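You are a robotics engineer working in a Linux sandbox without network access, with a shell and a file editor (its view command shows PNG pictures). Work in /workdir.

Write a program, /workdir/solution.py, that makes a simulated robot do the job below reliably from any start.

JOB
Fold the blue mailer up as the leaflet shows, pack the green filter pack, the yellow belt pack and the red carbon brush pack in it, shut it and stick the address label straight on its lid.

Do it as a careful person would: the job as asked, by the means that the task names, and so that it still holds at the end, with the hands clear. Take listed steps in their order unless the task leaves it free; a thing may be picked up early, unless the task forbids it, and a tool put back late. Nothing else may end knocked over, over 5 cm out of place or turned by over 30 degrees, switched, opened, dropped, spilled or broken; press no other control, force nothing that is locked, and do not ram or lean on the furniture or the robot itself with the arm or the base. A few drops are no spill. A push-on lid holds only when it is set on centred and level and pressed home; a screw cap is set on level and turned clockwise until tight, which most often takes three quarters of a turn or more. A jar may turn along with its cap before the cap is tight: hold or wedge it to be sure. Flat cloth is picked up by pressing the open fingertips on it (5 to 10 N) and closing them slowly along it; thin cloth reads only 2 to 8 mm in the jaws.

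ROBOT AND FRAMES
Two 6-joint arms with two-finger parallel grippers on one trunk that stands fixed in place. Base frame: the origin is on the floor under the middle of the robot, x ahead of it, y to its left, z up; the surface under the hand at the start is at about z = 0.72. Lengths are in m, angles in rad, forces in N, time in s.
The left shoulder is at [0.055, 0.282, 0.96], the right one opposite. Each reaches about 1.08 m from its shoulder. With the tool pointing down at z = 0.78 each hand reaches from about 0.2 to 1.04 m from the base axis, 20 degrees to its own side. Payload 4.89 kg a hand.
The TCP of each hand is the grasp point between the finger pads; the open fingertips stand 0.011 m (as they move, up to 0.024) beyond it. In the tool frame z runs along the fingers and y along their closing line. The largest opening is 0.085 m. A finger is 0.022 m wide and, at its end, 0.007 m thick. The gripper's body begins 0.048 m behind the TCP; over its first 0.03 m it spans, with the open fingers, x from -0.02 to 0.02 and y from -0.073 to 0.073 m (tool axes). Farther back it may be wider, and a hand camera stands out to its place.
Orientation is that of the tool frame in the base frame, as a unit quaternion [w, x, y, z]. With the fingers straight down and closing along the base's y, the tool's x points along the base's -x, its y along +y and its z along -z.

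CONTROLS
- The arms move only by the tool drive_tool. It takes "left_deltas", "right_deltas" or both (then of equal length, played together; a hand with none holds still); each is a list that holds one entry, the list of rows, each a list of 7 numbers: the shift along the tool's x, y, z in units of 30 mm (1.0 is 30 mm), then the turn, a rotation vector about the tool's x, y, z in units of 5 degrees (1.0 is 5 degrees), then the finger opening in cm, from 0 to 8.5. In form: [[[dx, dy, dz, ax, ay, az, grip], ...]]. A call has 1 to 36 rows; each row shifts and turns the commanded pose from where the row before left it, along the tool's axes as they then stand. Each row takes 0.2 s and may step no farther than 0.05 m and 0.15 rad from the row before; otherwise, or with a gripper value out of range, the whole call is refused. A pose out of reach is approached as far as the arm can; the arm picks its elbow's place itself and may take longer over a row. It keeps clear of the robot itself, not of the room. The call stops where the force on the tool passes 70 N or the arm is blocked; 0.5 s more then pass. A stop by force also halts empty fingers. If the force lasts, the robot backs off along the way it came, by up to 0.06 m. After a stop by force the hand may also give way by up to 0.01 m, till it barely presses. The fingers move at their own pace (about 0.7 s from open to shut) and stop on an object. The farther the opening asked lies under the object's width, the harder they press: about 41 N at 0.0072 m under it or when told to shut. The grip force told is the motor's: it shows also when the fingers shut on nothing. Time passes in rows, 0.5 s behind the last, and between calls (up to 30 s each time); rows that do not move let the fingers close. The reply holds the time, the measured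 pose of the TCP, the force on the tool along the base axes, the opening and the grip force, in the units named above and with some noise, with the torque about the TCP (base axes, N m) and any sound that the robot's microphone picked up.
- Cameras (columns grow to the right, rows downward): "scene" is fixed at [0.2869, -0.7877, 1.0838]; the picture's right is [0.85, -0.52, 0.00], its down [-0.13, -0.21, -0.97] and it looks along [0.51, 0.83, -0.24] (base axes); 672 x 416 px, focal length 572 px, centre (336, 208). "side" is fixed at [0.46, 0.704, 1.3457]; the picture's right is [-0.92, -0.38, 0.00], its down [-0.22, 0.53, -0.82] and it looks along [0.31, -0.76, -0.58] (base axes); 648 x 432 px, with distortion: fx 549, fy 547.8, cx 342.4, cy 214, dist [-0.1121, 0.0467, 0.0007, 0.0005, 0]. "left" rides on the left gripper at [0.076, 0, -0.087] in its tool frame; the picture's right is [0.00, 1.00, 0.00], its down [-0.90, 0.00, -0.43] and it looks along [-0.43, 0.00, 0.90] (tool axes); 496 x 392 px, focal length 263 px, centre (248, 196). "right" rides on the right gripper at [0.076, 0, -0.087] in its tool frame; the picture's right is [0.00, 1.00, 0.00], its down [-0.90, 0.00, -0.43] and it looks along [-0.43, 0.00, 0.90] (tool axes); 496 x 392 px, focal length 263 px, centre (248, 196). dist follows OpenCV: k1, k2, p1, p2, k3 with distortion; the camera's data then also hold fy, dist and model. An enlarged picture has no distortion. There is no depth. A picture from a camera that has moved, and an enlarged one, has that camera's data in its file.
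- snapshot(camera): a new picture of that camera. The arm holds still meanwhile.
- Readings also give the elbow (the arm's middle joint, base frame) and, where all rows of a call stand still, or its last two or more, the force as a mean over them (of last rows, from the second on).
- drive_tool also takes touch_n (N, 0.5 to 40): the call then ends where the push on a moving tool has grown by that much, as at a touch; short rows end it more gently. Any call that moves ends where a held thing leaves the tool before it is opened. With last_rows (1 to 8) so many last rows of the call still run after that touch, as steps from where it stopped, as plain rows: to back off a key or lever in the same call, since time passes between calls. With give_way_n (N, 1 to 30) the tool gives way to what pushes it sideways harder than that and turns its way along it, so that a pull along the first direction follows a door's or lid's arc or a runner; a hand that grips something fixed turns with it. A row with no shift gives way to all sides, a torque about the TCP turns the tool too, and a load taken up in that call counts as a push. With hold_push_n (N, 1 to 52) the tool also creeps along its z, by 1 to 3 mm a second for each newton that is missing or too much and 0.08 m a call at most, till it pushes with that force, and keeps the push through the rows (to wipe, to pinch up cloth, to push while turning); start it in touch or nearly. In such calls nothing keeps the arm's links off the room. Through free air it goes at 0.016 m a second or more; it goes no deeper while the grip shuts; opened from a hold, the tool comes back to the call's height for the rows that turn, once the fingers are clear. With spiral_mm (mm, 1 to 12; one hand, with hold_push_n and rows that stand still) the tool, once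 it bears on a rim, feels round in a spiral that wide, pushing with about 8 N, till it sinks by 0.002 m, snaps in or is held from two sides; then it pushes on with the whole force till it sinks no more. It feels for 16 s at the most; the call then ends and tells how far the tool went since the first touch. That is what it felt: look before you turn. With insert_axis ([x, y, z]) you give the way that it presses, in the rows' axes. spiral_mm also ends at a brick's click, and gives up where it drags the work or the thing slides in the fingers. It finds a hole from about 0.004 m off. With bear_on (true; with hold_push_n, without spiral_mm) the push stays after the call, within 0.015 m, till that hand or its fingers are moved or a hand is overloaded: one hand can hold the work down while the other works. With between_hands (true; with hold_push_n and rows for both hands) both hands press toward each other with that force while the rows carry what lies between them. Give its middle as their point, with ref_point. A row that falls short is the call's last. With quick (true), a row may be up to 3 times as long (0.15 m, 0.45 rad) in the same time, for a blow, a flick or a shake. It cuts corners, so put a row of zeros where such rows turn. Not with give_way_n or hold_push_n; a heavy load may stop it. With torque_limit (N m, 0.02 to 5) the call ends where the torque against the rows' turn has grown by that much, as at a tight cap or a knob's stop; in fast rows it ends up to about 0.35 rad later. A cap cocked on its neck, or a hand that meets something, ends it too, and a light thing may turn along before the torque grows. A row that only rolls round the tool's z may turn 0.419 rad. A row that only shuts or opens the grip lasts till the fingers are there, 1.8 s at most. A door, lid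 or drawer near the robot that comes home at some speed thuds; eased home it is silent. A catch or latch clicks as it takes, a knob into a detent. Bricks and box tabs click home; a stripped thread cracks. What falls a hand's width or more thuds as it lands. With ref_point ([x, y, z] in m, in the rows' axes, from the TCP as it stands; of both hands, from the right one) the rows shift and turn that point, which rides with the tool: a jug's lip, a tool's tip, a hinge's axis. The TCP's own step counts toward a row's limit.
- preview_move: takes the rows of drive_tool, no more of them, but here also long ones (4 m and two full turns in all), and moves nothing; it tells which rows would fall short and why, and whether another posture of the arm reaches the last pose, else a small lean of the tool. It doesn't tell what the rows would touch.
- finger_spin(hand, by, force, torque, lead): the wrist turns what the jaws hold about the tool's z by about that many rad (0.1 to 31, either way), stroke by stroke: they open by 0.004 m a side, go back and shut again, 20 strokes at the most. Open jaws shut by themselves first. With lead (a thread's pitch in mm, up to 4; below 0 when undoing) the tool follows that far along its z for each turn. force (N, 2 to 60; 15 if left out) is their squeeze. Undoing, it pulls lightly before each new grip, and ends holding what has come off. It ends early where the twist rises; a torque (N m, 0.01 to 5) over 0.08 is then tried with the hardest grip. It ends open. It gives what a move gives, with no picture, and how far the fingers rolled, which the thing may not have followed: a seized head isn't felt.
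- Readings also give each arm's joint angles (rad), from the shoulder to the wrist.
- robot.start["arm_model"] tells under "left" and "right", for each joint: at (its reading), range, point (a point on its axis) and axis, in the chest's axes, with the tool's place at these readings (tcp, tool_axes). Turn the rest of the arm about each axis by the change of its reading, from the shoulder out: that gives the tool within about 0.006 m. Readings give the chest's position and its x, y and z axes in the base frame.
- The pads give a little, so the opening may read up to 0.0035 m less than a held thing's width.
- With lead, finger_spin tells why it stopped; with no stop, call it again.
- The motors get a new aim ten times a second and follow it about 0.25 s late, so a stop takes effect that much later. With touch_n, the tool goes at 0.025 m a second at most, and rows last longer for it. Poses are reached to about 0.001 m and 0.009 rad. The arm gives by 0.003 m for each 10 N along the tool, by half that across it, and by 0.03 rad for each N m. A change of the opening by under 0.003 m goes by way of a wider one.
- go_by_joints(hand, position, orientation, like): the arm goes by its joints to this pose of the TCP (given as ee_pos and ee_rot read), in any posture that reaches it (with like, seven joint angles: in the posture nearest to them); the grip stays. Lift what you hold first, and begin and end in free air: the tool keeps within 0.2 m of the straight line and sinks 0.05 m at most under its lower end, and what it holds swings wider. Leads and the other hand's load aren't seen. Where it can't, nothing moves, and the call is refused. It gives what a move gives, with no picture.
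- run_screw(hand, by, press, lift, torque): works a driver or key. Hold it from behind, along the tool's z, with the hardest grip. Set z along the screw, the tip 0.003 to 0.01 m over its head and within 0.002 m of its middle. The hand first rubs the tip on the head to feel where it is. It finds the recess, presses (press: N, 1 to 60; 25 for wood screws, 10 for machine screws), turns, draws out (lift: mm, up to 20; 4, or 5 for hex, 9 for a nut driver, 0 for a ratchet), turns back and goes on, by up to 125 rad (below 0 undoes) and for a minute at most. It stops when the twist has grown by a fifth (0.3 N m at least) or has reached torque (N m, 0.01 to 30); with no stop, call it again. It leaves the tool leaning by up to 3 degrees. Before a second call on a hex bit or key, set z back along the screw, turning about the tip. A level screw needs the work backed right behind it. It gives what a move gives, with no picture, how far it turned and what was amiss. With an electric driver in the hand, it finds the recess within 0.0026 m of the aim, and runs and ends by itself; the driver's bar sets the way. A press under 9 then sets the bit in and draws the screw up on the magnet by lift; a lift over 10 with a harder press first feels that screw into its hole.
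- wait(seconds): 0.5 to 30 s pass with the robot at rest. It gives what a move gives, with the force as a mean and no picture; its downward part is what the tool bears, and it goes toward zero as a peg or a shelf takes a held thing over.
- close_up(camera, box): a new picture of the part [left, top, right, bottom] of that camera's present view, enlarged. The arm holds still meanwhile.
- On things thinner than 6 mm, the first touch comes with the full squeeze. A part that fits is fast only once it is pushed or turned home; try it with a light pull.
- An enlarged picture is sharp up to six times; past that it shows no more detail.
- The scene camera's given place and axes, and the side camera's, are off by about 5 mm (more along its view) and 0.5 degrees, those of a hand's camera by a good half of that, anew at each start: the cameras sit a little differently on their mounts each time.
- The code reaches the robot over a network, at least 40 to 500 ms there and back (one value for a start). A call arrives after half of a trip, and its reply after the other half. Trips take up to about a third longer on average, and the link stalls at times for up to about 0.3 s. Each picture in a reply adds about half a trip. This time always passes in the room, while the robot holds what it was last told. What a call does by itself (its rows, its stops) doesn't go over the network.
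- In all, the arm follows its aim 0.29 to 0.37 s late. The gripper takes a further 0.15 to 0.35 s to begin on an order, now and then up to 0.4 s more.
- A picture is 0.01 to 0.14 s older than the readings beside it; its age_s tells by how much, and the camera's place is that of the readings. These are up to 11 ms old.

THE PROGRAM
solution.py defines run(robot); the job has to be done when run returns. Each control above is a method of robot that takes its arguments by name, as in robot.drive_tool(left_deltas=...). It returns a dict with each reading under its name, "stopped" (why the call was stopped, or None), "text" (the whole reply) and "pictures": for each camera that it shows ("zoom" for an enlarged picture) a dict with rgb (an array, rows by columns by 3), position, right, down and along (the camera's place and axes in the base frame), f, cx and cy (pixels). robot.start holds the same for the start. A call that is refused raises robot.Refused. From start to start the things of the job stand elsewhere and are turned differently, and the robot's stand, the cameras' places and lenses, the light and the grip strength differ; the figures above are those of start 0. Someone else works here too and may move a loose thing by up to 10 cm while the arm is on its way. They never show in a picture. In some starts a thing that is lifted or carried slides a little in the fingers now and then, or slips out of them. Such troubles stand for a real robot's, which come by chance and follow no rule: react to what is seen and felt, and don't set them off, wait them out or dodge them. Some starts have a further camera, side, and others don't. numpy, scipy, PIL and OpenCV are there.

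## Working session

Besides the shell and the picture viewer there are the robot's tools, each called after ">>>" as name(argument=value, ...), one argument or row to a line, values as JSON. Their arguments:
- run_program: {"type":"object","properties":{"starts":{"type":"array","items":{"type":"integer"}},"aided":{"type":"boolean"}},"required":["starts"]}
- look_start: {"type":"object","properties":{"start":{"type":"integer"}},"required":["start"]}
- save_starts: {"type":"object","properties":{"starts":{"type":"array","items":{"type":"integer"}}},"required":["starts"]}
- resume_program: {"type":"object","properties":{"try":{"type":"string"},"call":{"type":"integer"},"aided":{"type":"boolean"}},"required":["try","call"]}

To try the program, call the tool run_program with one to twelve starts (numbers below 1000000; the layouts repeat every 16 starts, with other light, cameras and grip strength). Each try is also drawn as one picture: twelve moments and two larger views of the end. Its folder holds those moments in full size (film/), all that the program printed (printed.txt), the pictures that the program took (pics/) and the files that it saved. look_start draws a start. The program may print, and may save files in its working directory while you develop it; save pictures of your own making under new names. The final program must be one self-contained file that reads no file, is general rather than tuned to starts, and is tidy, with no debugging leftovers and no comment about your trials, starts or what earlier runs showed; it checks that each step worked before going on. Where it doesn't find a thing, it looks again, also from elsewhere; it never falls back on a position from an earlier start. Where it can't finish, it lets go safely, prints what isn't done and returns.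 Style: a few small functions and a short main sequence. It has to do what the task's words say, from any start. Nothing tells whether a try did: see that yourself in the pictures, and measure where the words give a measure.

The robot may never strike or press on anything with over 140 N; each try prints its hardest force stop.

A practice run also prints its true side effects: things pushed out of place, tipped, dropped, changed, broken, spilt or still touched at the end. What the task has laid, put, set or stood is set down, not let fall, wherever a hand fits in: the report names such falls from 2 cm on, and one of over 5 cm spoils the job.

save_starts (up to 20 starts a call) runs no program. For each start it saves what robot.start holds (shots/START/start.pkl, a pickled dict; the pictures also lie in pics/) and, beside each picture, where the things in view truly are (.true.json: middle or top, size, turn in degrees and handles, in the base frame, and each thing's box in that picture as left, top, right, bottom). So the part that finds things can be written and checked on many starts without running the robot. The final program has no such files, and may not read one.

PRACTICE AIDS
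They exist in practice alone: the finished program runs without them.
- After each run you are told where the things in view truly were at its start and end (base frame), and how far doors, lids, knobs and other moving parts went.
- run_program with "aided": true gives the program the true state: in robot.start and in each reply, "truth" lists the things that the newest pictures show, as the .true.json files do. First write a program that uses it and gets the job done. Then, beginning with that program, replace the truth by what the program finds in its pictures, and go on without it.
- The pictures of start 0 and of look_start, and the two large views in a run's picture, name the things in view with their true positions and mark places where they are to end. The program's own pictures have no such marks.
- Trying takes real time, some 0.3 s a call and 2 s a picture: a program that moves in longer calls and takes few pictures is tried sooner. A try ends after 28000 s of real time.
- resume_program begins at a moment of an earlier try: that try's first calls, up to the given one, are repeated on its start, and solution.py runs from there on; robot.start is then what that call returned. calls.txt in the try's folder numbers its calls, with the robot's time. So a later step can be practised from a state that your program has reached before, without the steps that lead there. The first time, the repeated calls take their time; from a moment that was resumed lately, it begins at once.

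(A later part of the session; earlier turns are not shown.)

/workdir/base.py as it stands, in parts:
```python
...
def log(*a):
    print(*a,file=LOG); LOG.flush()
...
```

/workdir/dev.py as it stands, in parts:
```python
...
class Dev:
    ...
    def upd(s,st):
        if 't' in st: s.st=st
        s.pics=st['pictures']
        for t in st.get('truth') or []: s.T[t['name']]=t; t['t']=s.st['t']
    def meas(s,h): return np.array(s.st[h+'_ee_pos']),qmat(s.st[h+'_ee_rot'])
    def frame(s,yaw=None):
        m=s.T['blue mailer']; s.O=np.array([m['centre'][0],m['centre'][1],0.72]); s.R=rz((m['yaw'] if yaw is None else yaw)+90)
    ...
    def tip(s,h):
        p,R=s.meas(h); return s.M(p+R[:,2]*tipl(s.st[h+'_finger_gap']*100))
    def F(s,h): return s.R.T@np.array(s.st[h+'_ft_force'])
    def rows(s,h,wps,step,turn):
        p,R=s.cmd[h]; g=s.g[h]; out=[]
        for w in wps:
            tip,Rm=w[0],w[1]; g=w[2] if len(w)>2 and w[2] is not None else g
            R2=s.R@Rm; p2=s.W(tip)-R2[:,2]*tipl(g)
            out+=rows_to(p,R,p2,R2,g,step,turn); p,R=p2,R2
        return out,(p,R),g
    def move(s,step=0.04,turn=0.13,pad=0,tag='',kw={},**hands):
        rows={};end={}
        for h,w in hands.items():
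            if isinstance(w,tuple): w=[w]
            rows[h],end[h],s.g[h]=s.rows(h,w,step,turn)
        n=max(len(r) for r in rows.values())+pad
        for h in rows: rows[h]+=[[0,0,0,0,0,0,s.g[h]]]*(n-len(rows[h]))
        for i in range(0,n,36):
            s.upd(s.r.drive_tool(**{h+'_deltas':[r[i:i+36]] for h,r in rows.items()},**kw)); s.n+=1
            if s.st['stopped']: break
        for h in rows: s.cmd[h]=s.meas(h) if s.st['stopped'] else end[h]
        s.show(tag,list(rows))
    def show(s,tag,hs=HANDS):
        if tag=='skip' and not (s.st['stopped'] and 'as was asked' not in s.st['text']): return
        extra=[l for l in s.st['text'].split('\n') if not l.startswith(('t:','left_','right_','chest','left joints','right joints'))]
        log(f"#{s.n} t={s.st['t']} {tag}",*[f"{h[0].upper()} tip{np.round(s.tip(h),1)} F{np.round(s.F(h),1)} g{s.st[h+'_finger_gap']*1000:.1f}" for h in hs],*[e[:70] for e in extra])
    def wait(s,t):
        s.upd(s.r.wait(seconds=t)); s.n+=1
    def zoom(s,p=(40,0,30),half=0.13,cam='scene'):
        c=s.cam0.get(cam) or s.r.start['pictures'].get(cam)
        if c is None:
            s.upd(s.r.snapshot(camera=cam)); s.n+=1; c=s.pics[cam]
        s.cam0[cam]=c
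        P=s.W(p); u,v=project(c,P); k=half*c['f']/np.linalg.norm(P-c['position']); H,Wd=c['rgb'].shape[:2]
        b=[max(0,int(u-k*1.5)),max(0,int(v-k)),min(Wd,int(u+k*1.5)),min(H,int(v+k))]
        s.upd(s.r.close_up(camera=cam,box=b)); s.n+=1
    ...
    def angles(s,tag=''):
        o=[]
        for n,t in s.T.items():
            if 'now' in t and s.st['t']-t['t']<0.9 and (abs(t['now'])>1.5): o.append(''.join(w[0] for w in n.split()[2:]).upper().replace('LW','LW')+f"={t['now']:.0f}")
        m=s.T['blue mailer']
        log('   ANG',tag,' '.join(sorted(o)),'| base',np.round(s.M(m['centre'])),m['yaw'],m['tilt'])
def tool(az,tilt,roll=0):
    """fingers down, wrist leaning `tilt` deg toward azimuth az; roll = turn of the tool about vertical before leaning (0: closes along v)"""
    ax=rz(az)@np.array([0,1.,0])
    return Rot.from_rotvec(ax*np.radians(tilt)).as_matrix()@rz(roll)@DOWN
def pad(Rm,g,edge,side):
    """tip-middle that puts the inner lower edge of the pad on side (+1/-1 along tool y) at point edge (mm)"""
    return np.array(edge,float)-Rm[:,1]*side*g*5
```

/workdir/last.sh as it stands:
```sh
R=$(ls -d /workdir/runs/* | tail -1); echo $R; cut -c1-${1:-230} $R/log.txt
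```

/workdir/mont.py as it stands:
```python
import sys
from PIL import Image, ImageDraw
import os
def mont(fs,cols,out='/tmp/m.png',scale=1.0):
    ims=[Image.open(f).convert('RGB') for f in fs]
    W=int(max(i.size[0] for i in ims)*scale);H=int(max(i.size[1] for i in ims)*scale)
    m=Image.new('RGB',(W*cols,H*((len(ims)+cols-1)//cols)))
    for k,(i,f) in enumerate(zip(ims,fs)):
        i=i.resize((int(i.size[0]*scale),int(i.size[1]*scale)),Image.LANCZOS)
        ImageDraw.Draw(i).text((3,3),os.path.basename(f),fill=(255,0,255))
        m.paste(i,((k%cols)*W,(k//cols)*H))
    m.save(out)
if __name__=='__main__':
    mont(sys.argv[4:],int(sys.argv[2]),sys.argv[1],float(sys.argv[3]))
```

>>> run_program(
  starts=[0],
  aided=true,
)

```text
start 0: the program ran to its end; ended at 72 s after 40 calls; force stops 0; side effects: spares mailer is still touched; picture: runs/008_start0/film.png
truly, at the start (base frame, m): blue mailer middle [0.676, -0.041, 0.721], turned -92.0 degrees; green filter pack middle [0.752, 0.267, 0.729], turned -176.0 degrees; blue mailer inside top [0.68, -0.041, 0.723], turned -92.0 degrees; yellow belt pack middle [0.934, 0.267, 0.728], turned 32.0 degrees; red carbon brush pack middle [0.905, 0.148, 0.729], turned -23.0 degrees; address label middle [0.806, -0.305, 0.795], turned -128.0 degrees; blue mailer left inner wall middle [0.684, 0.158, 0.721], turned to 0.0 degrees (shut 90.0, open 0.0); blue mailer left wall top middle [0.683, 0.124, 0.721], turned to 0.0 degrees (shut 90.0, open 0.0); blue mailer left outer wall middle [0.682, 0.089, 0.721], turned to -0.0 degrees (shut 90.0, open 0.0); blue mailer left front ear middle [0.597, 0.081, 0.721], turned to -0.0 degrees (shut 90.0, open 0.0); blue mailer right inner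 wall middle [0.667, -0.239, 0.721], turned to 0.0 degrees (shut 90.0, open 0.0); blue mailer right wall top middle [0.669, -0.205, 0.721], turned to 0.0 degrees (shut 90.0, open 0.0); blue mailer left back ear middle [0.765, 0.074, 0.721], turned to 0.0 degrees (shut 90.0, open 0.0); label feeder middle [0.844, -0.335, 0.757], turned -128.0 degrees; blue mailer right outer wall middle [0.67, -0.17, 0.721], turned to -0.0 degrees (shut 90.0, open 0.0); blue mailer right front ear middle [0.587, -0.155, 0.721], turned to -0.0 degrees (shut 90.0, open 0.0)
truly, at the end (base frame, m): blue mailer middle [0.692, -0.041, 0.721], turned -92.0 degrees; green filter pack middle [0.752, 0.267, 0.729], turned -176.0 degrees; blue mailer inside top [0.696, -0.041, 0.723], turned -92.0 degrees; yellow belt pack middle [0.934, 0.267, 0.728], turned 32.0 degrees; red carbon brush pack middle [0.905, 0.148, 0.729], turned -23.0 degrees; address label middle [0.806, -0.305, 0.795], turned -128.0 degrees; blue mailer left outer wall middle [0.697, 0.089, 0.722], turned to 0.0 degrees (shut 90.0, open 0.0); blue mailer front wall middle [0.607, -0.038, 0.723], turned to 2.1 degrees (shut 90.0, open 0.0); blue mailer left back ear middle [0.78, 0.074, 0.722], turned to 0.0 degrees (shut 90.0, open 0.0); blue mailer left wall top middle [0.698, 0.123, 0.722], turned to -0.0 degrees (shut 90.0, open 0.0); blue mailer left front ear middle [0.613, 0.08, 0.723], turned to 0.0 degrees (shut 90.0, open 0.0); blue mailer back wall middle [0.777, -0.045, 0.722], turned to 0.0 degrees (shut 90.0, open 0.0); blue mailer right front ear middle [0.604, -0.156, 0.723], turned to 0.0 degrees (shut 90.0, open 0.0); blue mailer left inner wall middle [0.7, 0.158, 0.722], turned to -0.0 degrees (shut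 90.0, open 0.0); blue mailer right outer wall middle [0.687, -0.171, 0.722], turned to 0.3 degrees (shut 90.0, open 0.0); blue mailer right wall top middle [0.685, -0.206, 0.722], turned to 0.0 degrees (shut 90.0, open 0.0)
truly, parts that move: blue mailer left inner wall turns from 90 (shut) to 0 (open) degrees: 0 at the start, 0 to 0 on the way, -0 at the end; blue mailer left wall top turns from 90 (shut) to 0 (open) degrees: 0 at the start, 0 to 0 on the way, -0 at the end; blue mailer left outer wall turns from 90 (shut) to 0 (open) degrees: -0 at the start, -0 to -0 on the way, 0 at the end; blue mailer left front ear turns from 90 (shut) to 0 (open) degrees: -0 at the start, -0 to -0 on the way, 0 at the end; blue mailer right inner wall turns from 90 (shut) to 0 (open) degrees: 0 at the start, 0 to 0 on the way, 0 at the end; blue mailer right wall top turns from 90 (shut) to 0 (open) degrees: 0 at the start, 0 to 0 on the way, 0 at the end; blue mailer left back ear turns from 90 (shut) to 0 (open) degrees: 0 at the start, 0 to 0 on the way, 0 at the end; blue mailer right outer wall turns from 90 (shut) to 0 (open) degrees: -0 at the start, -0 to 0.3 on the way, 0.3 at the end
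```

```bash
cd /workdir; ./last.sh;R=$(ls -d runs/* | tail -1); python3 mont.py /tmp/m.png 3 0.7 $(ls $R/pics/*zoom.png | sed -n '2p;5p;8p;11p;14p;17p')
```

```text
/workdir/runs/008_start0
#3 t=6.1 press L tip[ 4.2 56.6  9.5] F[-2.9  0.4  8.9] g71.4
#4 t=8.0 drag L tip[23.9 55.7  9.2] F[-4.  -0.1  9.8] g71.4
#5 t=9.1 up L tip[24.3 55.8 12.5] F[0.6 0.4 0.2] g70.3 stopped in row 3 (left hand): the held thing left the tool; the comman
   ANG   | base [12. -1.  2.] -93.0 0
#7 t=11.4 press L tip[ 6.1 54.7  9. ] F[-2.7 -1.7 24.6] g71.9
#8 t=13.1  R tip[-101.5  -44.3    2.9] F[-1.  -0.   4.2] g40.4
#9 t=15.0  R tip[-92.7 -44.2   2.9] F[-10.6  -1.3   6.9] g41.5
#11 t=17.5 a=4 R tip[-91.9 -44.6   4.9] F[-6.9 -1.5 -1.4] g41.5
   ANG  FW=2 | base [3. 0. 1.] -92.0 0
#13 t=20.0 a=8 R tip[-91.5 -44.6   9.1] F[-7.1  0.  -1.4] g41.5
   ANG  FW=6 | base [4. 0. 1.] -92.0 0
#15 t=22.5 a=12 R tip[-90.6 -44.6  13.4] F[-6.5 -2.2 -1.3] g41.5
   ANG  FW=10 | base [4. 0. 1.] -92.0 0
#17 t=25.0 a=16 R tip[-89.3 -44.6  18.1] F[-8.  -0.5 -2.7] g41.5
   ANG  FW=14 | base [4. 0. 1.] -92.0 0
#19 t=27.5 a=20 R tip[-87.8 -44.6  22.2] F[-7.3 -2.2 -2.5] g41.5
   ANG  FW=17 | base [4. 1. 1.] -92.0 0
#21 t=30.1 a=30 R tip[-84.2 -43.7  31. ] F[-0.1 -0.3 -0.8] g40.2
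   ANG  FW=2 | base [4. 1. 1.] -92.0 0
#23 t=32.8 a=40 R tip[-81.9 -43.   36.9] F[-0.4 -0.2  0.2] g40.2
   ANG  FW=2 | base [4. 1. 1.] -92.0 0
#25 t=35.5 a=50 R tip[-75.5 -43.   41.7] F[0.2 0.9 0.5] g40.2
   ANG  FW=2 | base [4. 1. 1.] -92.0 0
#27 t=38.4 a=60 R tip[-65.9 -43.3  44.8] F[-0.5 -0.7  0.5] g40.2
   ANG  FW=2 | base [4. 1. 1.] -92.0 0
#29 t=41.3 a=70 R tip[-56.3 -43.2  47.4] F[0.4 0.5 0.7] g40.2
   ANG  FW=2 | base [4. 1. 1.] -92.0 0
#31 t=44.2 a=80 R tip[-46.1 -42.5  49.9] F[-0.1  0.6 -1.3] g40.2
   ANG  FW=2 | base [4. 1. 1.] -92.0 0
#33 t=47.1 a=90 R tip[-36.3 -42.9  52.9] F[ 0.3 -0.4 -0.2] g40.2
   ANG  FW=2 | base [4. 1. 1.] -92.0 0
#35 t=48.8  R tip[-72.  -43.2  52.6] F[ 0.3  0.1 -1. ] g40.2
   ANG  FW=2 | base [4. 1. 1.] -92.0 0
#37 t=50.5  R tip[-81.3 -43.8  72.5] F[-0.2 -0.4  0. ] g84.9
   ANG  FW=2 | base [4. 1. 1.] -92.0 0
   ANG  FW=2 | base [4. 1. 1.] -92.0 0
```

View /tmp/m.png

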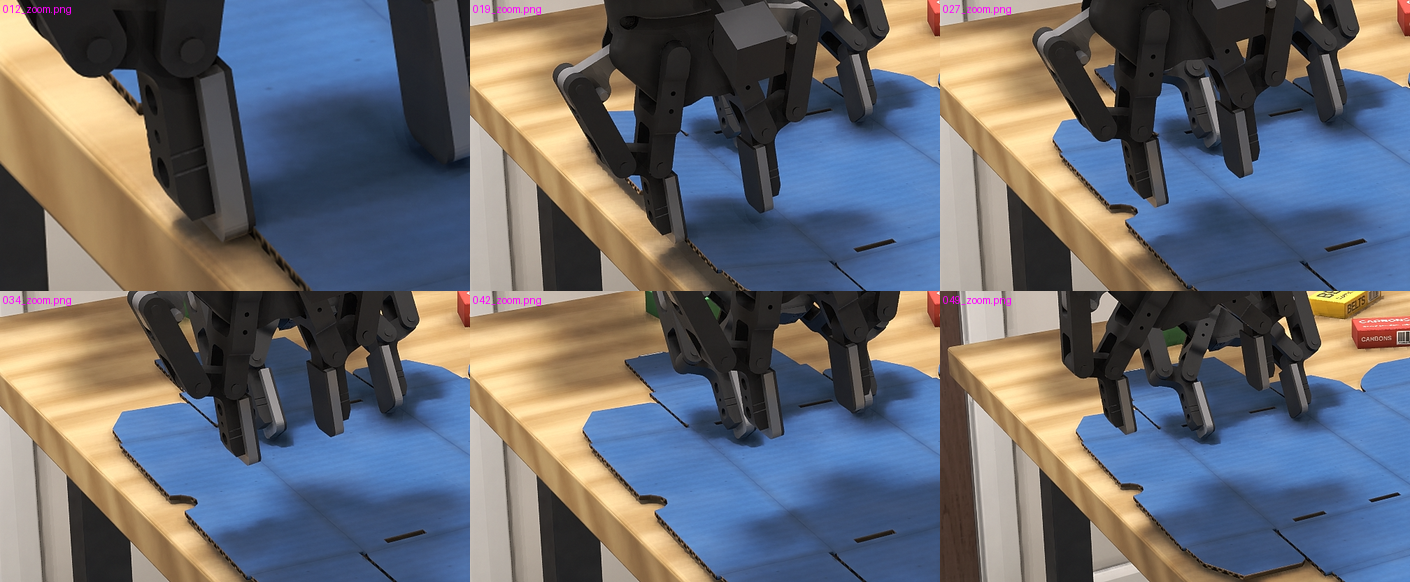

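```bash
cd /workdir; python3 - <<'E'
s=open('/workdir/dev.py').read()
s=s.replace("""        for i in range(0,n,36):
            s.upd(s.r.drive_tool(**{h+'_deltas':[r[i:i+36]] for h,r in rows.items()},**kw)); s.n+=1
            if s.st['stopped']: break
""","""        for i in range(0,n,36):
            s.upd(s.r.drive_tool(**{h+'_deltas':[r[i:i+36]] for h,r in rows.items()},**kw)); s.n+=1
            if s.st['stopped']: break
        if s.st['stopped'] and 'left the tool' in s.st['text'] and again:
            log('   (held thing left)',s.st['stopped'])
            for h in rows: s.cmd[h]=s.meas(h)
            return s.move(step,turn,pad,tag,kw,False,**{h:(w if isinstance(w,tuple) else w[-1]) for h,w in hands.items()})
""").replace("kw={},**hands","kw={},again=True,**hands")
open('/workdir/dev.py','w').write(s)
E
cat > solution.py <<'E'
exec(open('/workdir/dev.py').read())
def run(robot):
    d=Dev(robot); d.frame(-92.3)
    RL=tool(90,35,90); RR=tool(180,7,90); g=4   # tool y = -u : +y finger is the near one
    P=lambda u,z: (pad(RR,g,(u,-45,z),1),RR,g)
    d.move(left=[((12,55,60),RL,6)],right=[P(-132,60)],pad=2,tag='skip')
    d.move(left=((12,55,14),RL),tag='skip')
    d.move(left=[((12,55,-10),RL)],pad=2,tag='press',step=0.01)
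    d.move(right=[P(-121,12),P(-121,-1)],pad=2)
    d.move(right=[P(-106,-1)],step=0.004,pad=2)
    r=63
    for a in (10,20,30,40,50,60,70,80,90):
        A=np.radians(a)
        pre=np.interp(a,[0,30,60,90],[11,11,7,4])
        d.move(right=P(-116.7+pre+r*(1-np.cos(A))-np.interp(a,[0,90],[0,2]),min(r*np.sin(A),np.interp(a,[30,50,90],[32,44,48]))),step=0.003,pad=6,tag=f'a={a}')
        d.zoom((-80,0,30),0.08); d.angles()
    for u in (-60,-70,-80,-90):
        d.move(right=P(u,48),pad=5)
        d.zoom((-80,0,30),0.1); d.angles()
    d.move(right=(P(-100,70)[0],RR,8.5),pad=3)
    d.zoom((-80,0,30),0.1); d.angles()
    d.wait(20); d.zoom((-80,0,30),0.1); d.angles()
E
```

```text
(no output)
```

>>> run_program(
  starts=[0],
  aided=true,
)

```text
start 0: the program ran to its end; ended at 70 s after 36 calls; force stops 0; side effects: spares mailer is still touched; picture: runs/009_start0/film.png
truly, at the start (base frame, m): blue mailer middle [0.676, -0.041, 0.721], turned -92.0 degrees; green filter pack middle [0.752, 0.267, 0.729], turned -176.0 degrees; blue mailer inside top [0.68, -0.041, 0.723], turned -92.0 degrees; yellow belt pack middle [0.934, 0.267, 0.728], turned 32.0 degrees; red carbon brush pack middle [0.905, 0.148, 0.729], turned -23.0 degrees; address label middle [0.806, -0.305, 0.795], turned -128.0 degrees; blue mailer left inner wall middle [0.684, 0.158, 0.721], turned to 0.0 degrees (shut 90.0, open 0.0); blue mailer left wall top middle [0.683, 0.124, 0.721], turned to 0.0 degrees (shut 90.0, open 0.0); blue mailer left outer wall middle [0.682, 0.089, 0.721], turned to -0.0 degrees (shut 90.0, open 0.0); blue mailer left front ear middle [0.597, 0.081, 0.721], turned to -0.0 degrees (shut 90.0, open 0.0); blue mailer right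 inner wall middle [0.667, -0.239, 0.721], turned to 0.0 degrees (shut 90.0, open 0.0); blue mailer right wall top middle [0.669, -0.205, 0.721], turned to 0.0 degrees (shut 90.0, open 0.0); blue mailer left back ear middle [0.765, 0.074, 0.721], turned to 0.0 degrees (shut 90.0, open 0.0); label feeder middle [0.844, -0.335, 0.757], turned -128.0 degrees; blue mailer right outer wall middle [0.67, -0.17, 0.721], turned to -0.0 degrees (shut 90.0, open 0.0); blue mailer right front ear middle [0.587, -0.155, 0.721], turned to -0.0 degrees (shut 90.0, open 0.0)
truly, at the end (base frame, m): blue mailer middle [0.682, -0.04, 0.721], turned -90.0 degrees; green filter pack middle [0.752, 0.267, 0.729], turned -176.0 degrees; blue mailer inside top [0.686, -0.041, 0.723], turned -90.0 degrees; yellow belt pack middle [0.934, 0.267, 0.728], turned 32.0 degrees; red carbon brush pack middle [0.905, 0.148, 0.729], turned -23.0 degrees; address label middle [0.806, -0.305, 0.795], turned -128.0 degrees; blue mailer left outer wall middle [0.683, 0.09, 0.722], turned to 0.6 degrees (shut 90.0, open 0.0); blue mailer front wall middle [0.598, -0.04, 0.722], turned to 0.4 degrees (shut 90.0, open 0.0); blue mailer left back ear middle [0.767, 0.077, 0.722], turned to 0.0 degrees (shut 90.0, open 0.0); blue mailer left wall top middle [0.684, 0.124, 0.722], turned to -0.1 degrees (shut 90.0, open 0.0); blue mailer back wall middle [0.768, -0.041, 0.722], turned to 0.0 degrees (shut 90.0, open 0.0); blue mailer left front ear middle [0.6, 0.079, 0.722], turned to 0.0 degrees (shut 90.0, open 0.0); blue mailer right front ear middle [0.598, -0.158, 0.722], turned to 0.0 degrees (shut 90.0, open 0.0); blue mailer left inner wall middle [0.684, 0.159, 0.722], turned to -0.1 degrees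 (shut 90.0, open 0.0); blue mailer right outer wall middle [0.681, -0.17, 0.722], turned to 0.4 degrees (shut 90.0, open 0.0); blue mailer left lid wing middle [0.852, 0.068, 0.722], turned to 0.0 degrees (shut 90.0, open 0.0)
truly, parts that move: blue mailer left inner wall turns from 90 (shut) to 0 (open) degrees: 0 at the start, -0.1 to 0 on the way, -0.1 at the end; blue mailer left wall top turns from 90 (shut) to 0 (open) degrees: 0 at the start, -0.1 to 0 on the way, -0.1 at the end; blue mailer left outer wall turns from 90 (shut) to 0 (open) degrees: -0 at the start, -0 to 0.7 on the way, 0.6 at the end; blue mailer left front ear turns from 90 (shut) to 0 (open) degrees: -0 at the start, -0 to -0 on the way, 0 at the end; blue mailer right inner wall turns from 90 (shut) to 0 (open) degrees: 0 at the start, 0 to 0 on the way, 0 at the end; blue mailer right wall top turns from 90 (shut) to 0 (open) degrees: 0 at the start, -0.1 to 0 on the way, -0.1 at the end; blue mailer left back ear turns from 90 (shut) to 0 (open) degrees: 0 at the start, 0 to 0 on the way, 0 at the end; blue mailer right outer wall turns from 90 (shut) to 0 (open) degrees: -0 at the start, -0 to 0.4 on the way, 0.4 at the end
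```

```bash
cd /workdir; ./last.sh;R=$(ls -d runs/* | tail -1); python3 mont.py /tmp/m.png 3 0.6 $(ls $R/pics/*zoom.png | sed -n '3p;5p;7p;9p;12p;15p')
```

```text
/workdir/runs/009_start0
#3 t=7.2 press L tip[12.4 56.5  8.8] F[-7.9  1.7 39.2] g63.8
#4 t=9.8  R tip[-100.1  -44.8    2. ] F[ 0.3  0.1 -0.4] g40.0
#5 t=11.7  R tip[-93.  -45.    0.5] F[-19.6  -0.9   2.8] g42.5
   (held thing left) stopped in row 5 (right hand): the held thing left the tool; the commanded pose is now the measured one
#7 t=15.7 a=10 R tip[-85.3 -45.5  13. ] F[-0.   1.1  0.3] g40.0
   ANG   | base [6. 1. 1.] -90.0 0
#9 t=18.5 a=20 R tip[-82.4 -44.8  23.8] F[-0.3 -0.3 -1. ] g40.0
   ANG   | base [6. 1. 1.] -90.0 0
#11 t=21.4 a=30 R tip[-79.2 -45.3  33.1] F[ 0.7 -0.3  0.3] g40.0
   ANG   | base [6. 1. 1.] -90.0 0
#13 t=24.1 a=40 R tip[-74.1 -45.3  40.2] F[0.3 0.3 0.5] g40.0
   ANG   | base [6. 1. 1.] -90.0 0
#15 t=26.8 a=50 R tip[-68.1 -45.2  46.9] F[-0.5  0.4  0.7] g40.0
   ANG   | base [6. 1. 1.] -90.0 0
#17 t=29.5 a=60 R tip[-59.7 -45.3  47.4] F[-0.3 -0.   0.5] g40.0
   ANG   | base [6. 1. 1.] -90.0 0
#19 t=32.2 a=70 R tip[-50.7 -44.6  48.6] F[ 1.1  0.3 -0.2] g40.0
   ANG   | base [6. 1. 1.] -90.0 0
#21 t=35.1 a=80 R tip[-42.1 -45.1  49.7] F[-0.   0.1  0.2] g40.0
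   ANG   | base [6. 1. 1.] -90.0 0
#23 t=38.0 a=90 R tip[-32.3 -45.1  50.5] F[0.1 0.9 0.1] g40.0
   ANG   | base [6. 1. 1.] -90.0 0
#25 t=40.1  R tip[-41.7 -45.   50.7] F[-0.3  0.2  0.9] g40.0
   ANG   | base [6. 1. 1.] -90.0 0
#27 t=42.2  R tip[-51.  -45.   51.3] F[ 0.4 -0.5 -0.7] g40.0
   ANG   | base [6. 1. 1.] -90.0 0
#29 t=44.2  R tip[-61.  -44.7  51.4] F[0.3 0.4 0.5] g40.0
   ANG   | base [6. 1. 1.] -90.0 0
#31 t=46.3  R tip[-71.5 -44.5  50.3] F[ 0.1 -0.1  0.6] g40.0
   ANG   | base [6. 1. 1.] -90.0 0
#33 t=48.6  R tip[-81.1 -44.5  71.7] F[-0.2  0.1  0.8] g85.3
   ANG   | base [6. 1. 1.] -90.0 0
   ANG   | base [6. 1. 1.] -90.0 0
```

View /tmp/m.png

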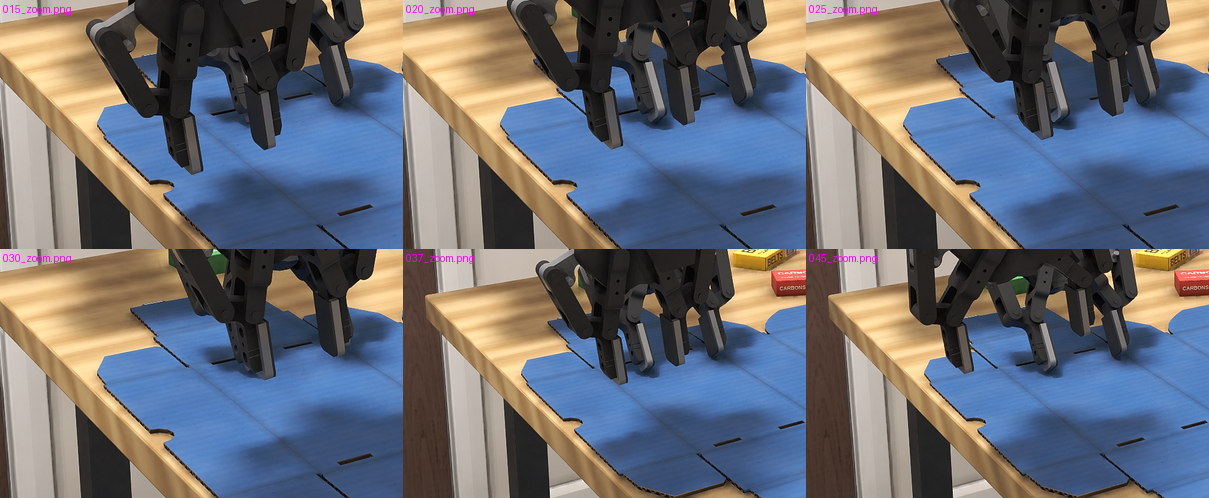

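```bash
cd /workdir
cat > solution.py <<'E'
exec(open('/workdir/dev.py').read())
def run(robot):
    d=Dev(robot); d.frame(-92.3)
    RL=tool(90,35,90); RR=tool(180,50,0); g=0
    P=lambda u,z: ((u,-45,z),RR,g)
    d.move(left=[((25,55,60),RL,6)],right=[P(-190,60)],pad=2,tag='skip')
    d.move(left=((25,55,14),RL),tag='skip')
    d.move(left=((25,55,4),RL),pad=2,tag='skip')
    d.move(left=((-10,55,4),RL),step=0.005,pad=2,tag='skip')
    d.move(left=((-10,55,16),RL),pad=2,tag='skip')
    d.zoom((-80,0,30),0.08); d.angles(); d.frame()
    d.move(left=[((10,55,16),RL),((10,55,-8),RL)],pad=2,tag='press')
    d.move(right=[P(-150,-25),P(-106,-25)],pad=2)
    def at(a,r=50,off=9):
        A=np.radians(a); return P(-53.7-r*np.cos(A)-off*np.sin(A),1.5+r*np.sin(A)-off*np.cos(A))
    def sweep(L):
        for a in L:
            d.move(right=at(a),step=0.005,tag='skip'); d.wait(1.5)
            d.zoom((-60,0,30),0.08); 
            th=d.T['blue mailer front wall']['now']; F=d.F('right'); A=np.radians(th)
            log(a,'th',th,'Ft',round(-F[0]*np.sin(A)-F[2]*np.cos(A),2),F.round(1),d.tip('right').round(1),round(d.st['t']-d.T['blue mailer front wall']['t'],1))
    sweep((0,5,10,15,20,25,30,40,50,60,50,40,30,20,40,60,75,90,100,90,80,70,60,50,40))
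    d.wait(20); d.zoom((-80,0,30),0.1); d.angles()
    d.move(left=[((10,55,20),RL),((40,55,20),RL,0),((40,55,-3),RL,0)],pad=2,tag='press')
    sweep((70,90,100,110,120,130,140,130,120,110,100,90,80,70,60))
    d.wait(20); d.zoom((-80,0,30),0.1); d.angles()
E
```

```text
(no output)
```

>>> run_program(
  starts=[0],
  aided=true,
)

```text
start 0: the program ran to its end; ended at 197 s after 134 calls; force stops 1, the hardest at 70 N; side effects: spares mailer is still touched; picture: runs/010_start0/film.png
truly, at the start (base frame, m): blue mailer middle [0.676, -0.041, 0.721], turned -92.0 degrees; green filter pack middle [0.752, 0.267, 0.729], turned -176.0 degrees; blue mailer inside top [0.68, -0.041, 0.723], turned -92.0 degrees; yellow belt pack middle [0.934, 0.267, 0.728], turned 32.0 degrees; red carbon brush pack middle [0.905, 0.148, 0.729], turned -23.0 degrees; address label middle [0.806, -0.305, 0.795], turned -128.0 degrees; blue mailer left inner wall middle [0.684, 0.158, 0.721], turned to 0.0 degrees (shut 90.0, open 0.0); blue mailer left wall top middle [0.683, 0.124, 0.721], turned to 0.0 degrees (shut 90.0, open 0.0); blue mailer left outer wall middle [0.682, 0.089, 0.721], turned to -0.0 degrees (shut 90.0, open 0.0); blue mailer left front ear middle [0.597, 0.081, 0.721], turned to -0.0 degrees (shut 90.0, open 0.0); blue mailer right inner wall middle [0.667, -0.239, 0.721], turned to 0.0 degrees (shut 90.0, open 0.0); blue mailer right wall top middle [0.669, -0.205, 0.721], turned to 0.0 degrees (shut 90.0, open 0.0); blue mailer left back ear middle [0.765, 0.074, 0.721], turned to 0.0 degrees (shut 90.0, open 0.0); label feeder middle [0.844, -0.335, 0.757], turned -128.0 degrees; blue mailer right outer wall middle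 [0.67, -0.17, 0.721], turned to -0.0 degrees (shut 90.0, open 0.0); blue mailer right front ear middle [0.587, -0.155, 0.721], turned to -0.0 degrees (shut 90.0, open 0.0)
truly, at the end (base frame, m): blue mailer middle [0.682, -0.039, 0.721], turned -83.0 degrees; green filter pack middle [0.752, 0.267, 0.729], turned -176.0 degrees; blue mailer inside top [0.686, -0.038, 0.723], turned -83.0 degrees; yellow belt pack middle [0.934, 0.267, 0.728], turned 32.0 degrees; red carbon brush pack middle [0.905, 0.148, 0.729], turned -23.0 degrees; address label middle [0.806, -0.305, 0.795], turned -128.0 degrees; blue mailer front wall middle [0.604, -0.049, 0.74], turned to 35.3 degrees (shut 90.0, open 0.0); blue mailer left outer wall middle [0.666, 0.09, 0.722], turned to 0.2 degrees (shut 90.0, open 0.0); blue mailer left back ear middle [0.75, 0.089, 0.722], turned to 1.2 degrees (shut 90.0, open 0.0); blue mailer back wall middle [0.767, -0.028, 0.721], turned to 0.0 degrees (shut 90.0, open 0.0); blue mailer left wall top middle [0.661, 0.125, 0.722], turned to -0.0 degrees (shut 90.0, open 0.0); blue mailer right front ear middle [0.62, -0.166, 0.739], turned to -0.0 degrees (shut 90.0, open 0.0); blue mailer left front ear middle [0.59, 0.069, 0.739], turned to -1.0 degrees (shut 90.0, open 0.0); blue mailer left inner wall middle [0.657, 0.159, 0.722], turned to -0.0 degrees (shut 90.0, open 0.0); blue mailer left lid wing middle [0.836, 0.092, 0.722], turned to 1.2 degrees (shut 90.0, open 0.0); blue mailer lid middle [0.849, -0.017, 0.722], turned to -0.0 degrees (shut 90.0, open 0.0)
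truly, parts that move: blue mailer left inner wall turns from 90 (shut) to 0 (open) degrees: 0 at the start, 0 to 0 on the way, -0 at the end; blue mailer left wall top turns from 90 (shut) to 0 (open) degrees: 0 at the start, 0 to 0 on the way, -0 at the end; blue mailer left outer wall turns from 90 (shut) to 0 (open) degrees: -0 at the start, -0 to 6.8 on the way, 0.2 at the end; blue mailer left front ear turns from 90 (shut) to 0 (open) degrees: -0 at the start, -1.1 to 3.3 on the way, -1 at the end; blue mailer right inner wall turns from 90 (shut) to 0 (open) degrees: 0 at the start, 0 to 0 on the way, 0 at the end; blue mailer right wall top turns from 90 (shut) to 0 (open) degrees: 0 at the start, 0 to 0 on the way, -0 at the end; blue mailer left back ear turns from 90 (shut) to 0 (open) degrees: 0 at the start, 0 to 6.3 on the way, 1.2 at the end; blue mailer right outer wall turns from 90 (shut) to 0 (open) degrees: -0 at the start, -0.1 to 0.5 on the way, 0.5 at the end
```

```bash
cd /workdir; ./last.sh;R=$(ls -d runs/* | tail -1); python3 mont.py /tmp/m.png 3 0.6 $(ls $R/pics/*zoom.png | sed -n '3p;11p;20p;27p;34p;43p')
```

```text
/workdir/runs/010_start0
   (held thing left) stopped in row 3 (left hand): the held thing left the tool; the commanded pose is now the measured one
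   ANG   | base [-19.  -2.   2.] -91.0 0
#8 t=12.4 press L tip[10.3 55.4  9.1] F[-0.2  0.4  2.8] g60.5 stops so far: 1, the hardest at 70 N stopped in row 3 (left hand): the force on the tool passed its limit a
#9 t=14.5  R tip[-105.1  -43.   -25.1] F[ 0.3 -0.2 -0.6] g0.0 stops so far: 1, the hardest at 70 N
0 th 8.5 Ft 1.92 [-0.9  0.9 -1.8] [-103.6  -44.    -7.3] 0.0
5 th 8.9 Ft 0.56 [-1.1 -0.6 -0.4] [-105.5  -44.5   -2.7] 0.0
10 th 10.7 Ft 3.78 [-1.3  0.2 -3.6] [-105.5  -44.5    2.4] 0.0
15 th 12.5 Ft 3.74 [-0.6 -0.3 -3.7] [-105.8  -43.9    7. ] 0.0
20 th 14.7 Ft 3.06 [-0.6  1.1 -3. ] [-105.   -44.    11.8] 0.0
25 th 16.9 Ft 4.58 [-2.6 -0.1 -4. ] [-103.5  -43.6   15.4] 0.0
30 th 20.3 Ft 0.22 [-0.9  0.2  0.1] [-102.4  -44.1   19. ] 0.0
40 th 28.8 Ft 0.55 [-2.4  0.9  0.7] [-98.9 -44.2  27.8] 0.0
50 th 37.3 Ft 3.28 [-1.6  0.3 -2.9] [-93.5 -44.   35.2] 0.0
60 th 43.1 Ft 4.87 [-3.5 -0.3 -3.4] [-87.3 -43.7  40.9] 0.0
50 th 38.0 Ft 2.94 [-0.3 -0.5 -3.5] [-93.6 -43.7  35. ] 0.0
40 th 34.7 Ft 1.56 [-0.3 -0.6 -1.7] [-98.  -43.3  27.4] 0.0
30 th 30.4 Ft -0.54 [-0.8  0.1  1.1] [-101.9  -43.4   19.5] 0.0
20 th 26.1 Ft -0.32 [-0.1 -0.3  0.4] [-103.8  -44.3   11.6] 0.0
40 th 34.8 Ft 2.38 [-2.3 -0.4 -1.3] [-98.3 -44.6  27.2] 0.0
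60 th 44.0 Ft 4.59 [-3.  -1.2 -3.5] [-87.  -44.   40.3] 0.0
75 th 51.3 Ft 3.32 [-1.3 -0.9 -3.7] [-75.1 -44.9  47.7] 0.0
90 th 60.7 Ft 3.02 [-2.6 -1.8 -1.6] [-62.4 -44.6  52.4] 0.0
100 th 67.2 Ft 3.39 [-3.1 -0.9 -1.4] [-53.9 -45.4  53.9] 0.0
90 th 60.7 Ft 2.04 [-1.  -0.1 -2.4] [-62.  -44.9  53.2] 0.0
80 th 35.6 Ft -0.28 [ 0.6 -1.2 -0.1] [-70.6 -44.2  51. ] 0.0
70 th 35.6 Ft 0.04 [-0.6  1.1  0.4] [-78.4 -44.8  46.6] 0.0
60 th 35.6 Ft 0.13 [ 0.2  0.4 -0.3] [-86.  -43.9  41.6] 0.0
50 th 35.6 Ft -0.01 [-0.4 -0.1  0.3] [-91.5 -44.7  35.4] 0.0
40 th 35.6 Ft 0.06 [-0.1 -0.   0. ] [-96.2 -43.7  27.6] 0.0
   ANG  FW=36 | base [20.  4.  1.] -82.0 0
#87 t=123.3 press L tip[40.2 55.8  8.7] F[-7.2  2.  26.4] g0.1 stops so far: 1, the hardest at 70 N
70 th 35.3 Ft 0.29 [-0.1 -0.8 -0.3] [-78.5 -43.4  46.2] 0.0
90 th 35.3 Ft 0.4 [-0.4  0.3 -0.2] [-62.1 -43.4  52.6] 0.0
100 th 35.3 Ft 0.42 [-1.3 -0.4  0.4] [-54.3 -43.6  52.8] 0.0
110 th 35.3 Ft -0.7 [ 0.5 -0.6  0.5] [-45.4 -44.3  52.7] 0.0
120 th 35.3 Ft 0.19 [ 0.1  0.4 -0.3] [-36.4 -44.2  50.8] 0.0
130 th 35.3 Ft 0.13 [ 0.2 -0.3 -0.3] [-27.7 -44.4  47.1] 0.0
140 th 35.3 Ft 1.13 [-1.1  0.4 -0.6] [-20.5 -44.   42.1] 0.0
130 th 35.3 Ft 0.17 [-0.3 -0.2  0. ] [-28.6 -44.   47.1] 0.0
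120 th 35.3 Ft -0.46 [-0.2 -0.7  0.7] [-36.2 -43.7  51.2] 0.0
110 th 35.3 Ft -0.07 [ 0.7  0.6 -0.4] [-45.8 -44.6  53.5] 0.0
100 th 35.3 Ft -0.01 [-0.4 -0.   0.3] [-55.1 -44.   53.1] 0.0
90 th 35.3 Ft -0.54 [0.8 0.  0.1] [-63.  -43.8  51.9] 0.0
80 th 35.3 Ft 0.19 [ 0.1  0.1 -0.3] [-70.4 -44.   50.8] 0.0
70 th 35.3 Ft 0.1 [ 0.1 -0.3 -0.2] [-78.6 -44.2  47. ] 0.0
60 th 35.3 Ft -0.57 [-0.   0.6  0.7] [-85.8 -44.4  41.6] 0.0
   ANG  FW=35 | base [25.  3.  1.] -83.0 0
```

View /tmp/m.png

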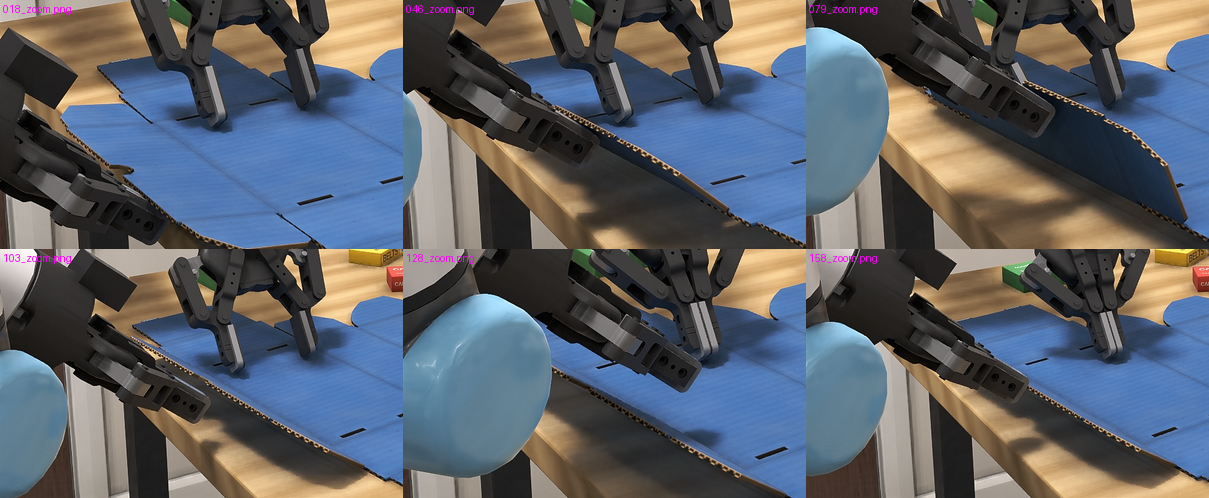

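```bash
cd /workdir; cat > solution.py <<'E'
exec(open('/workdir/dev.py').read())
def run(robot):
    d=Dev(robot); d.frame(-92.3)
    RL=tool(80,35,90); RR=tool(180,50,0); g=0
    P=lambda u,z: ((u,-35,z),RR,g)
    d.move(left=[((25,55,60),RL,4)],right=[P(-190,60)],pad=2,tag='skip')
    d.move(left=((25,55,14),RL),tag='skip')
    d.move(left=((25,55,4),RL),pad=2,tag='skip',step=0.003)
    d.move(left=((-10,55,4),RL),step=0.005,pad=2,tag='skip')
    d.move(left=((-10,55,16),RL),pad=2,tag='skip')
    d.zoom((-80,0,30),0.08); d.angles(); d.frame()
    d.move(left=[((25,50,16),RL),((25,50,-8),RL)],pad=2,tag='press',step=0.003)
    d.move(right=[P(-150,-25),P(-106,-25)],pad=2)
    def at(a,r=42,off=9):
        A=np.radians(a); r=np.interp(a,[0,30],[52,r]); return P(-53.7-r*np.cos(A)-off*np.sin(A),1.5+r*np.sin(A)-off*np.cos(A))
    def sweep(L):
        for a in L:
            d.move(right=at(a),step=0.005,tag='skip'); d.wait(1.5)
            d.zoom((-60,0,30),0.08); 
            th=d.T['blue mailer front wall']['now']; F=d.F('right'); A=np.radians(th)
            log(a,'th',th,'Ft',round(-F[0]*np.sin(A)-F[2]*np.cos(A),2),F.round(1),d.tip('right').round(1),round(d.st['t']-d.T['blue mailer front wall']['t'],1))
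    sweep((0,15,30,45,60,75,90,80,70,60,50,75,90,105,120,105,90,80,70,100,120,135,150,135,120,105,90,80))
    d.wait(20); d.zoom((-80,0,30),0.1); d.angles()
E
```

```text
(no output)
```

>>> run_program(
  starts=[0],
  aided=true,
)

```text
start 0: the program ran to its end; ended at 140 s after 94 calls; force stops 0; side effects: spares mailer is still touched; spares mailer front is still touched; picture: runs/011_start0/film.png
truly, at the start (base frame, m): blue mailer middle [0.676, -0.041, 0.721], turned -92.0 degrees; green filter pack middle [0.752, 0.267, 0.729], turned -176.0 degrees; blue mailer inside top [0.68, -0.041, 0.723], turned -92.0 degrees; yellow belt pack middle [0.934, 0.267, 0.728], turned 32.0 degrees; red carbon brush pack middle [0.905, 0.148, 0.729], turned -23.0 degrees; address label middle [0.806, -0.305, 0.795], turned -128.0 degrees; blue mailer left inner wall middle [0.684, 0.158, 0.721], turned to 0.0 degrees (shut 90.0, open 0.0); blue mailer left wall top middle [0.683, 0.124, 0.721], turned to 0.0 degrees (shut 90.0, open 0.0); blue mailer left outer wall middle [0.682, 0.089, 0.721], turned to -0.0 degrees (shut 90.0, open 0.0); blue mailer left front ear middle [0.597, 0.081, 0.721], turned to -0.0 degrees (shut 90.0, open 0.0); blue mailer right inner wall middle [0.667, -0.239, 0.721], turned to 0.0 degrees (shut 90.0, open 0.0); blue mailer right wall top middle [0.669, -0.205, 0.721], turned to 0.0 degrees (shut 90.0, open 0.0); blue mailer left back ear middle [0.765, 0.074, 0.721], turned to 0.0 degrees (shut 90.0, open 0.0); label feeder middle [0.844, -0.335, 0.757], turned -128.0 degrees; blue mailer right outer wall middle [0.67, -0.17, 0.721], turned to -0.0 degrees (shut 90.0, open 0.0); blue mailer right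 front ear middle [0.587, -0.155, 0.721], turned to -0.0 degrees (shut 90.0, open 0.0)
truly, at the end (base frame, m): blue mailer middle [0.657, -0.041, 0.721], turned -87.0 degrees; green filter pack middle [0.752, 0.267, 0.729], turned -176.0 degrees; blue mailer inside top [0.661, -0.04, 0.723], turned -87.0 degrees; yellow belt pack middle [0.934, 0.267, 0.728], turned 32.0 degrees; red carbon brush pack middle [0.905, 0.148, 0.729], turned -23.0 degrees; address label middle [0.806, -0.305, 0.795], turned -128.0 degrees; blue mailer front wall middle [0.598, -0.043, 0.752], turned to 79.3 degrees (shut 90.0, open 0.0); blue mailer left back ear middle [0.735, 0.082, 0.722], turned to 0.1 degrees (shut 90.0, open 0.0); blue mailer left outer wall middle [0.651, 0.089, 0.722], turned to 0.2 degrees (shut 90.0, open 0.0); blue mailer back wall middle [0.742, -0.037, 0.722], turned to 0.2 degrees (shut 90.0, open 0.0); blue mailer right front ear middle [0.603, -0.162, 0.751], turned to -0.2 degrees (shut 90.0, open 0.0); blue mailer left front ear middle [0.593, 0.075, 0.751], turned to 0.0 degrees (shut 90.0, open 0.0); blue mailer left wall top middle [0.65, 0.124, 0.722], turned to -0.0 degrees (shut 90.0, open 0.0); blue mailer left inner wall middle [0.648, 0.158, 0.722], turned to -0.0 degrees (shut 90.0, open 0.0); blue mailer right outer wall middle [0.663, -0.17, 0.722], turned to 0.6 degrees (shut 90.0, open 0.0); blue mailer left lid wing middle [0.82, 0.077, 0.722], turned to 0.0 degrees (shut 90.0, open 0.0)
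truly, parts that move: blue mailer left inner wall turns from 90 (shut) to 0 (open) degrees: 0 at the start, 0 to 0 on the way, -0 at the end; blue mailer left wall top turns from 90 (shut) to 0 (open) degrees: 0 at the start, 0 to 0 on the way, -0 at the end; blue mailer left outer wall turns from 90 (shut) to 0 (open) degrees: -0 at the start, -0 to 0.4 on the way, 0.2 at the end; blue mailer left front ear turns from 90 (shut) to 0 (open) degrees: -0 at the start, -0 to -0 on the way, 0 at the end; blue mailer right inner wall turns from 90 (shut) to 0 (open) degrees: 0 at the start, 0 to 0 on the way, 0 at the end; blue mailer right wall top turns from 90 (shut) to 0 (open) degrees: 0 at the start, 0 to 0 on the way, 0 at the end; blue mailer left back ear turns from 90 (shut) to 0 (open) degrees: 0 at the start, 0 to 0.1 on the way, 0.1 at the end; blue mailer right outer wall turns from 90 (shut) to 0 (open) degrees: -0 at the start, -0 to 0.7 on the way, 0.6 at the end
```

```bash
cd /workdir; ./last.sh;R=$(ls -d runs/* | tail -1); python3 mont.py /tmp/m.png 3 0.6 $(ls $R/pics/*zoom.png | sed -n '8p;16p;24p')
```

```text
/workdir/runs/011_start0
   ANG   | base [-20.  -1.   2.] -90.0 0
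#7 t=15.3 press L tip[30.4 49.7  7.9] F[ 6.7 -4.9 30.5] g42.3
#8 t=17.4  R tip[-106.6  -35.5  -25.9] F[0.8 0.2 0.4] g0.0
0 th 11.3 Ft 3.14 [-1.5 -1.7 -2.9] [-106.1  -34.5   -8.6] 0.0
15 th 22.0 Ft 4.83 [-3.5 -0.2 -3.8] [-102.7  -34.3    3.8] 0.0
30 th 35.3 Ft 4.01 [-3.4  0.2 -2.5] [-95.3 -35.   14.9] 0.0
45 th 44.2 Ft 5.7 [-1.7 -0.1 -6.3] [-90.  -35.1  24. ] 0.0
60 th 59.3 Ft 4.91 [-2.8 -0.6 -4.9] [-82.8 -34.6  32.1] 0.0
75 th 75.3 Ft 3.76 [-3.   0.7 -3.4] [-73.6 -34.3  39.5] 0.0
90 th 88.7 Ft 3.44 [-3.4  0.  -1.8] [-63.2 -34.5  44.3] 0.0
80 th 79.6 Ft 2.54 [-2.8  0.1  1.2] [-71.  -33.7  41.7] 0.0
70 th 71.3 Ft 1.7 [-1.9  1.1  0.3] [-77.7 -34.6  38.3] 0.0
60 th 63.5 Ft 2.33 [-2.4 -1.7 -0.4] [-82.8 -34.7  33.7] 0.0
50 th 55.0 Ft 1.06 [-1.5 -0.3  0.3] [-87.7 -33.9  28.4] 0.0
75 th 76.3 Ft 2.14 [-2.2  0.8  0. ] [-74.  -33.5  41.2] 0.0
90 th 87.9 Ft 2.55 [-2.5 -0.2 -1.5] [-64.1 -34.3  44. ] 0.0
105 th 100.1 Ft 2.01 [-2.2  0.7 -0.9] [-53.2 -34.9  44.4] 0.0
120 th 113.3 Ft 3.03 [-3.3  0.9  0. ] [-41.1 -35.2  43. ] 0.0
105 th 101.6 Ft 2.32 [-1.9  0.7  2.3] [-51.5 -35.3  45.5] 0.0
90 th 89.7 Ft 1.9 [-1.9 -1.1  0.2] [-62.6 -35.2  43.8] 0.0
80 th 81.6 Ft 0.52 [-0.6  0.4  0.5] [-69.6 -35.4  42.4] 0.0
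70 th 73.5 Ft 1.51 [-1.4  1.1 -0.6] [-75.9 -35.2  38.6] 0.0
100 th 98.1 Ft 1.29 [-1.2  0.3  0.7] [-55.  -34.7  44.9] 0.0
120 th 113.3 Ft 2.02 [-2.5  0.2 -0.7] [-40.8 -34.8  43.5] 0.0
135 th 123.6 Ft 8.16 [-8.  -2.   2.7] [-30.7 -35.   39.2] 0.0
150 th 127.4 Ft 19.4 [-13.1   0.4  14.8] [-24.7 -34.3  37.9] 0.0
135 th 123.5 Ft 2.13 [-0.7  1.5  2.8] [-29.1 -34.9  38.5] 0.0
120 th 111.5 Ft 1.49 [-1.8 -0.3 -0.5] [-39.8 -35.2  42.3] 0.0
105 th 99.7 Ft 1.91 [-1.8 -0.6  0.8] [-50.6 -34.2  44.2] 0.0
90 th 87.3 Ft 0.73 [-0.7  0.5 -0.7] [-61.7 -34.6  44.1] 0.0
80 th 79.2 Ft 0.58 [-0.5 -0.8 -0.5] [-68.7 -35.1  41.9] 0.0
   ANG  FW=79 | base [1. 0. 1.] -87.0 0
```

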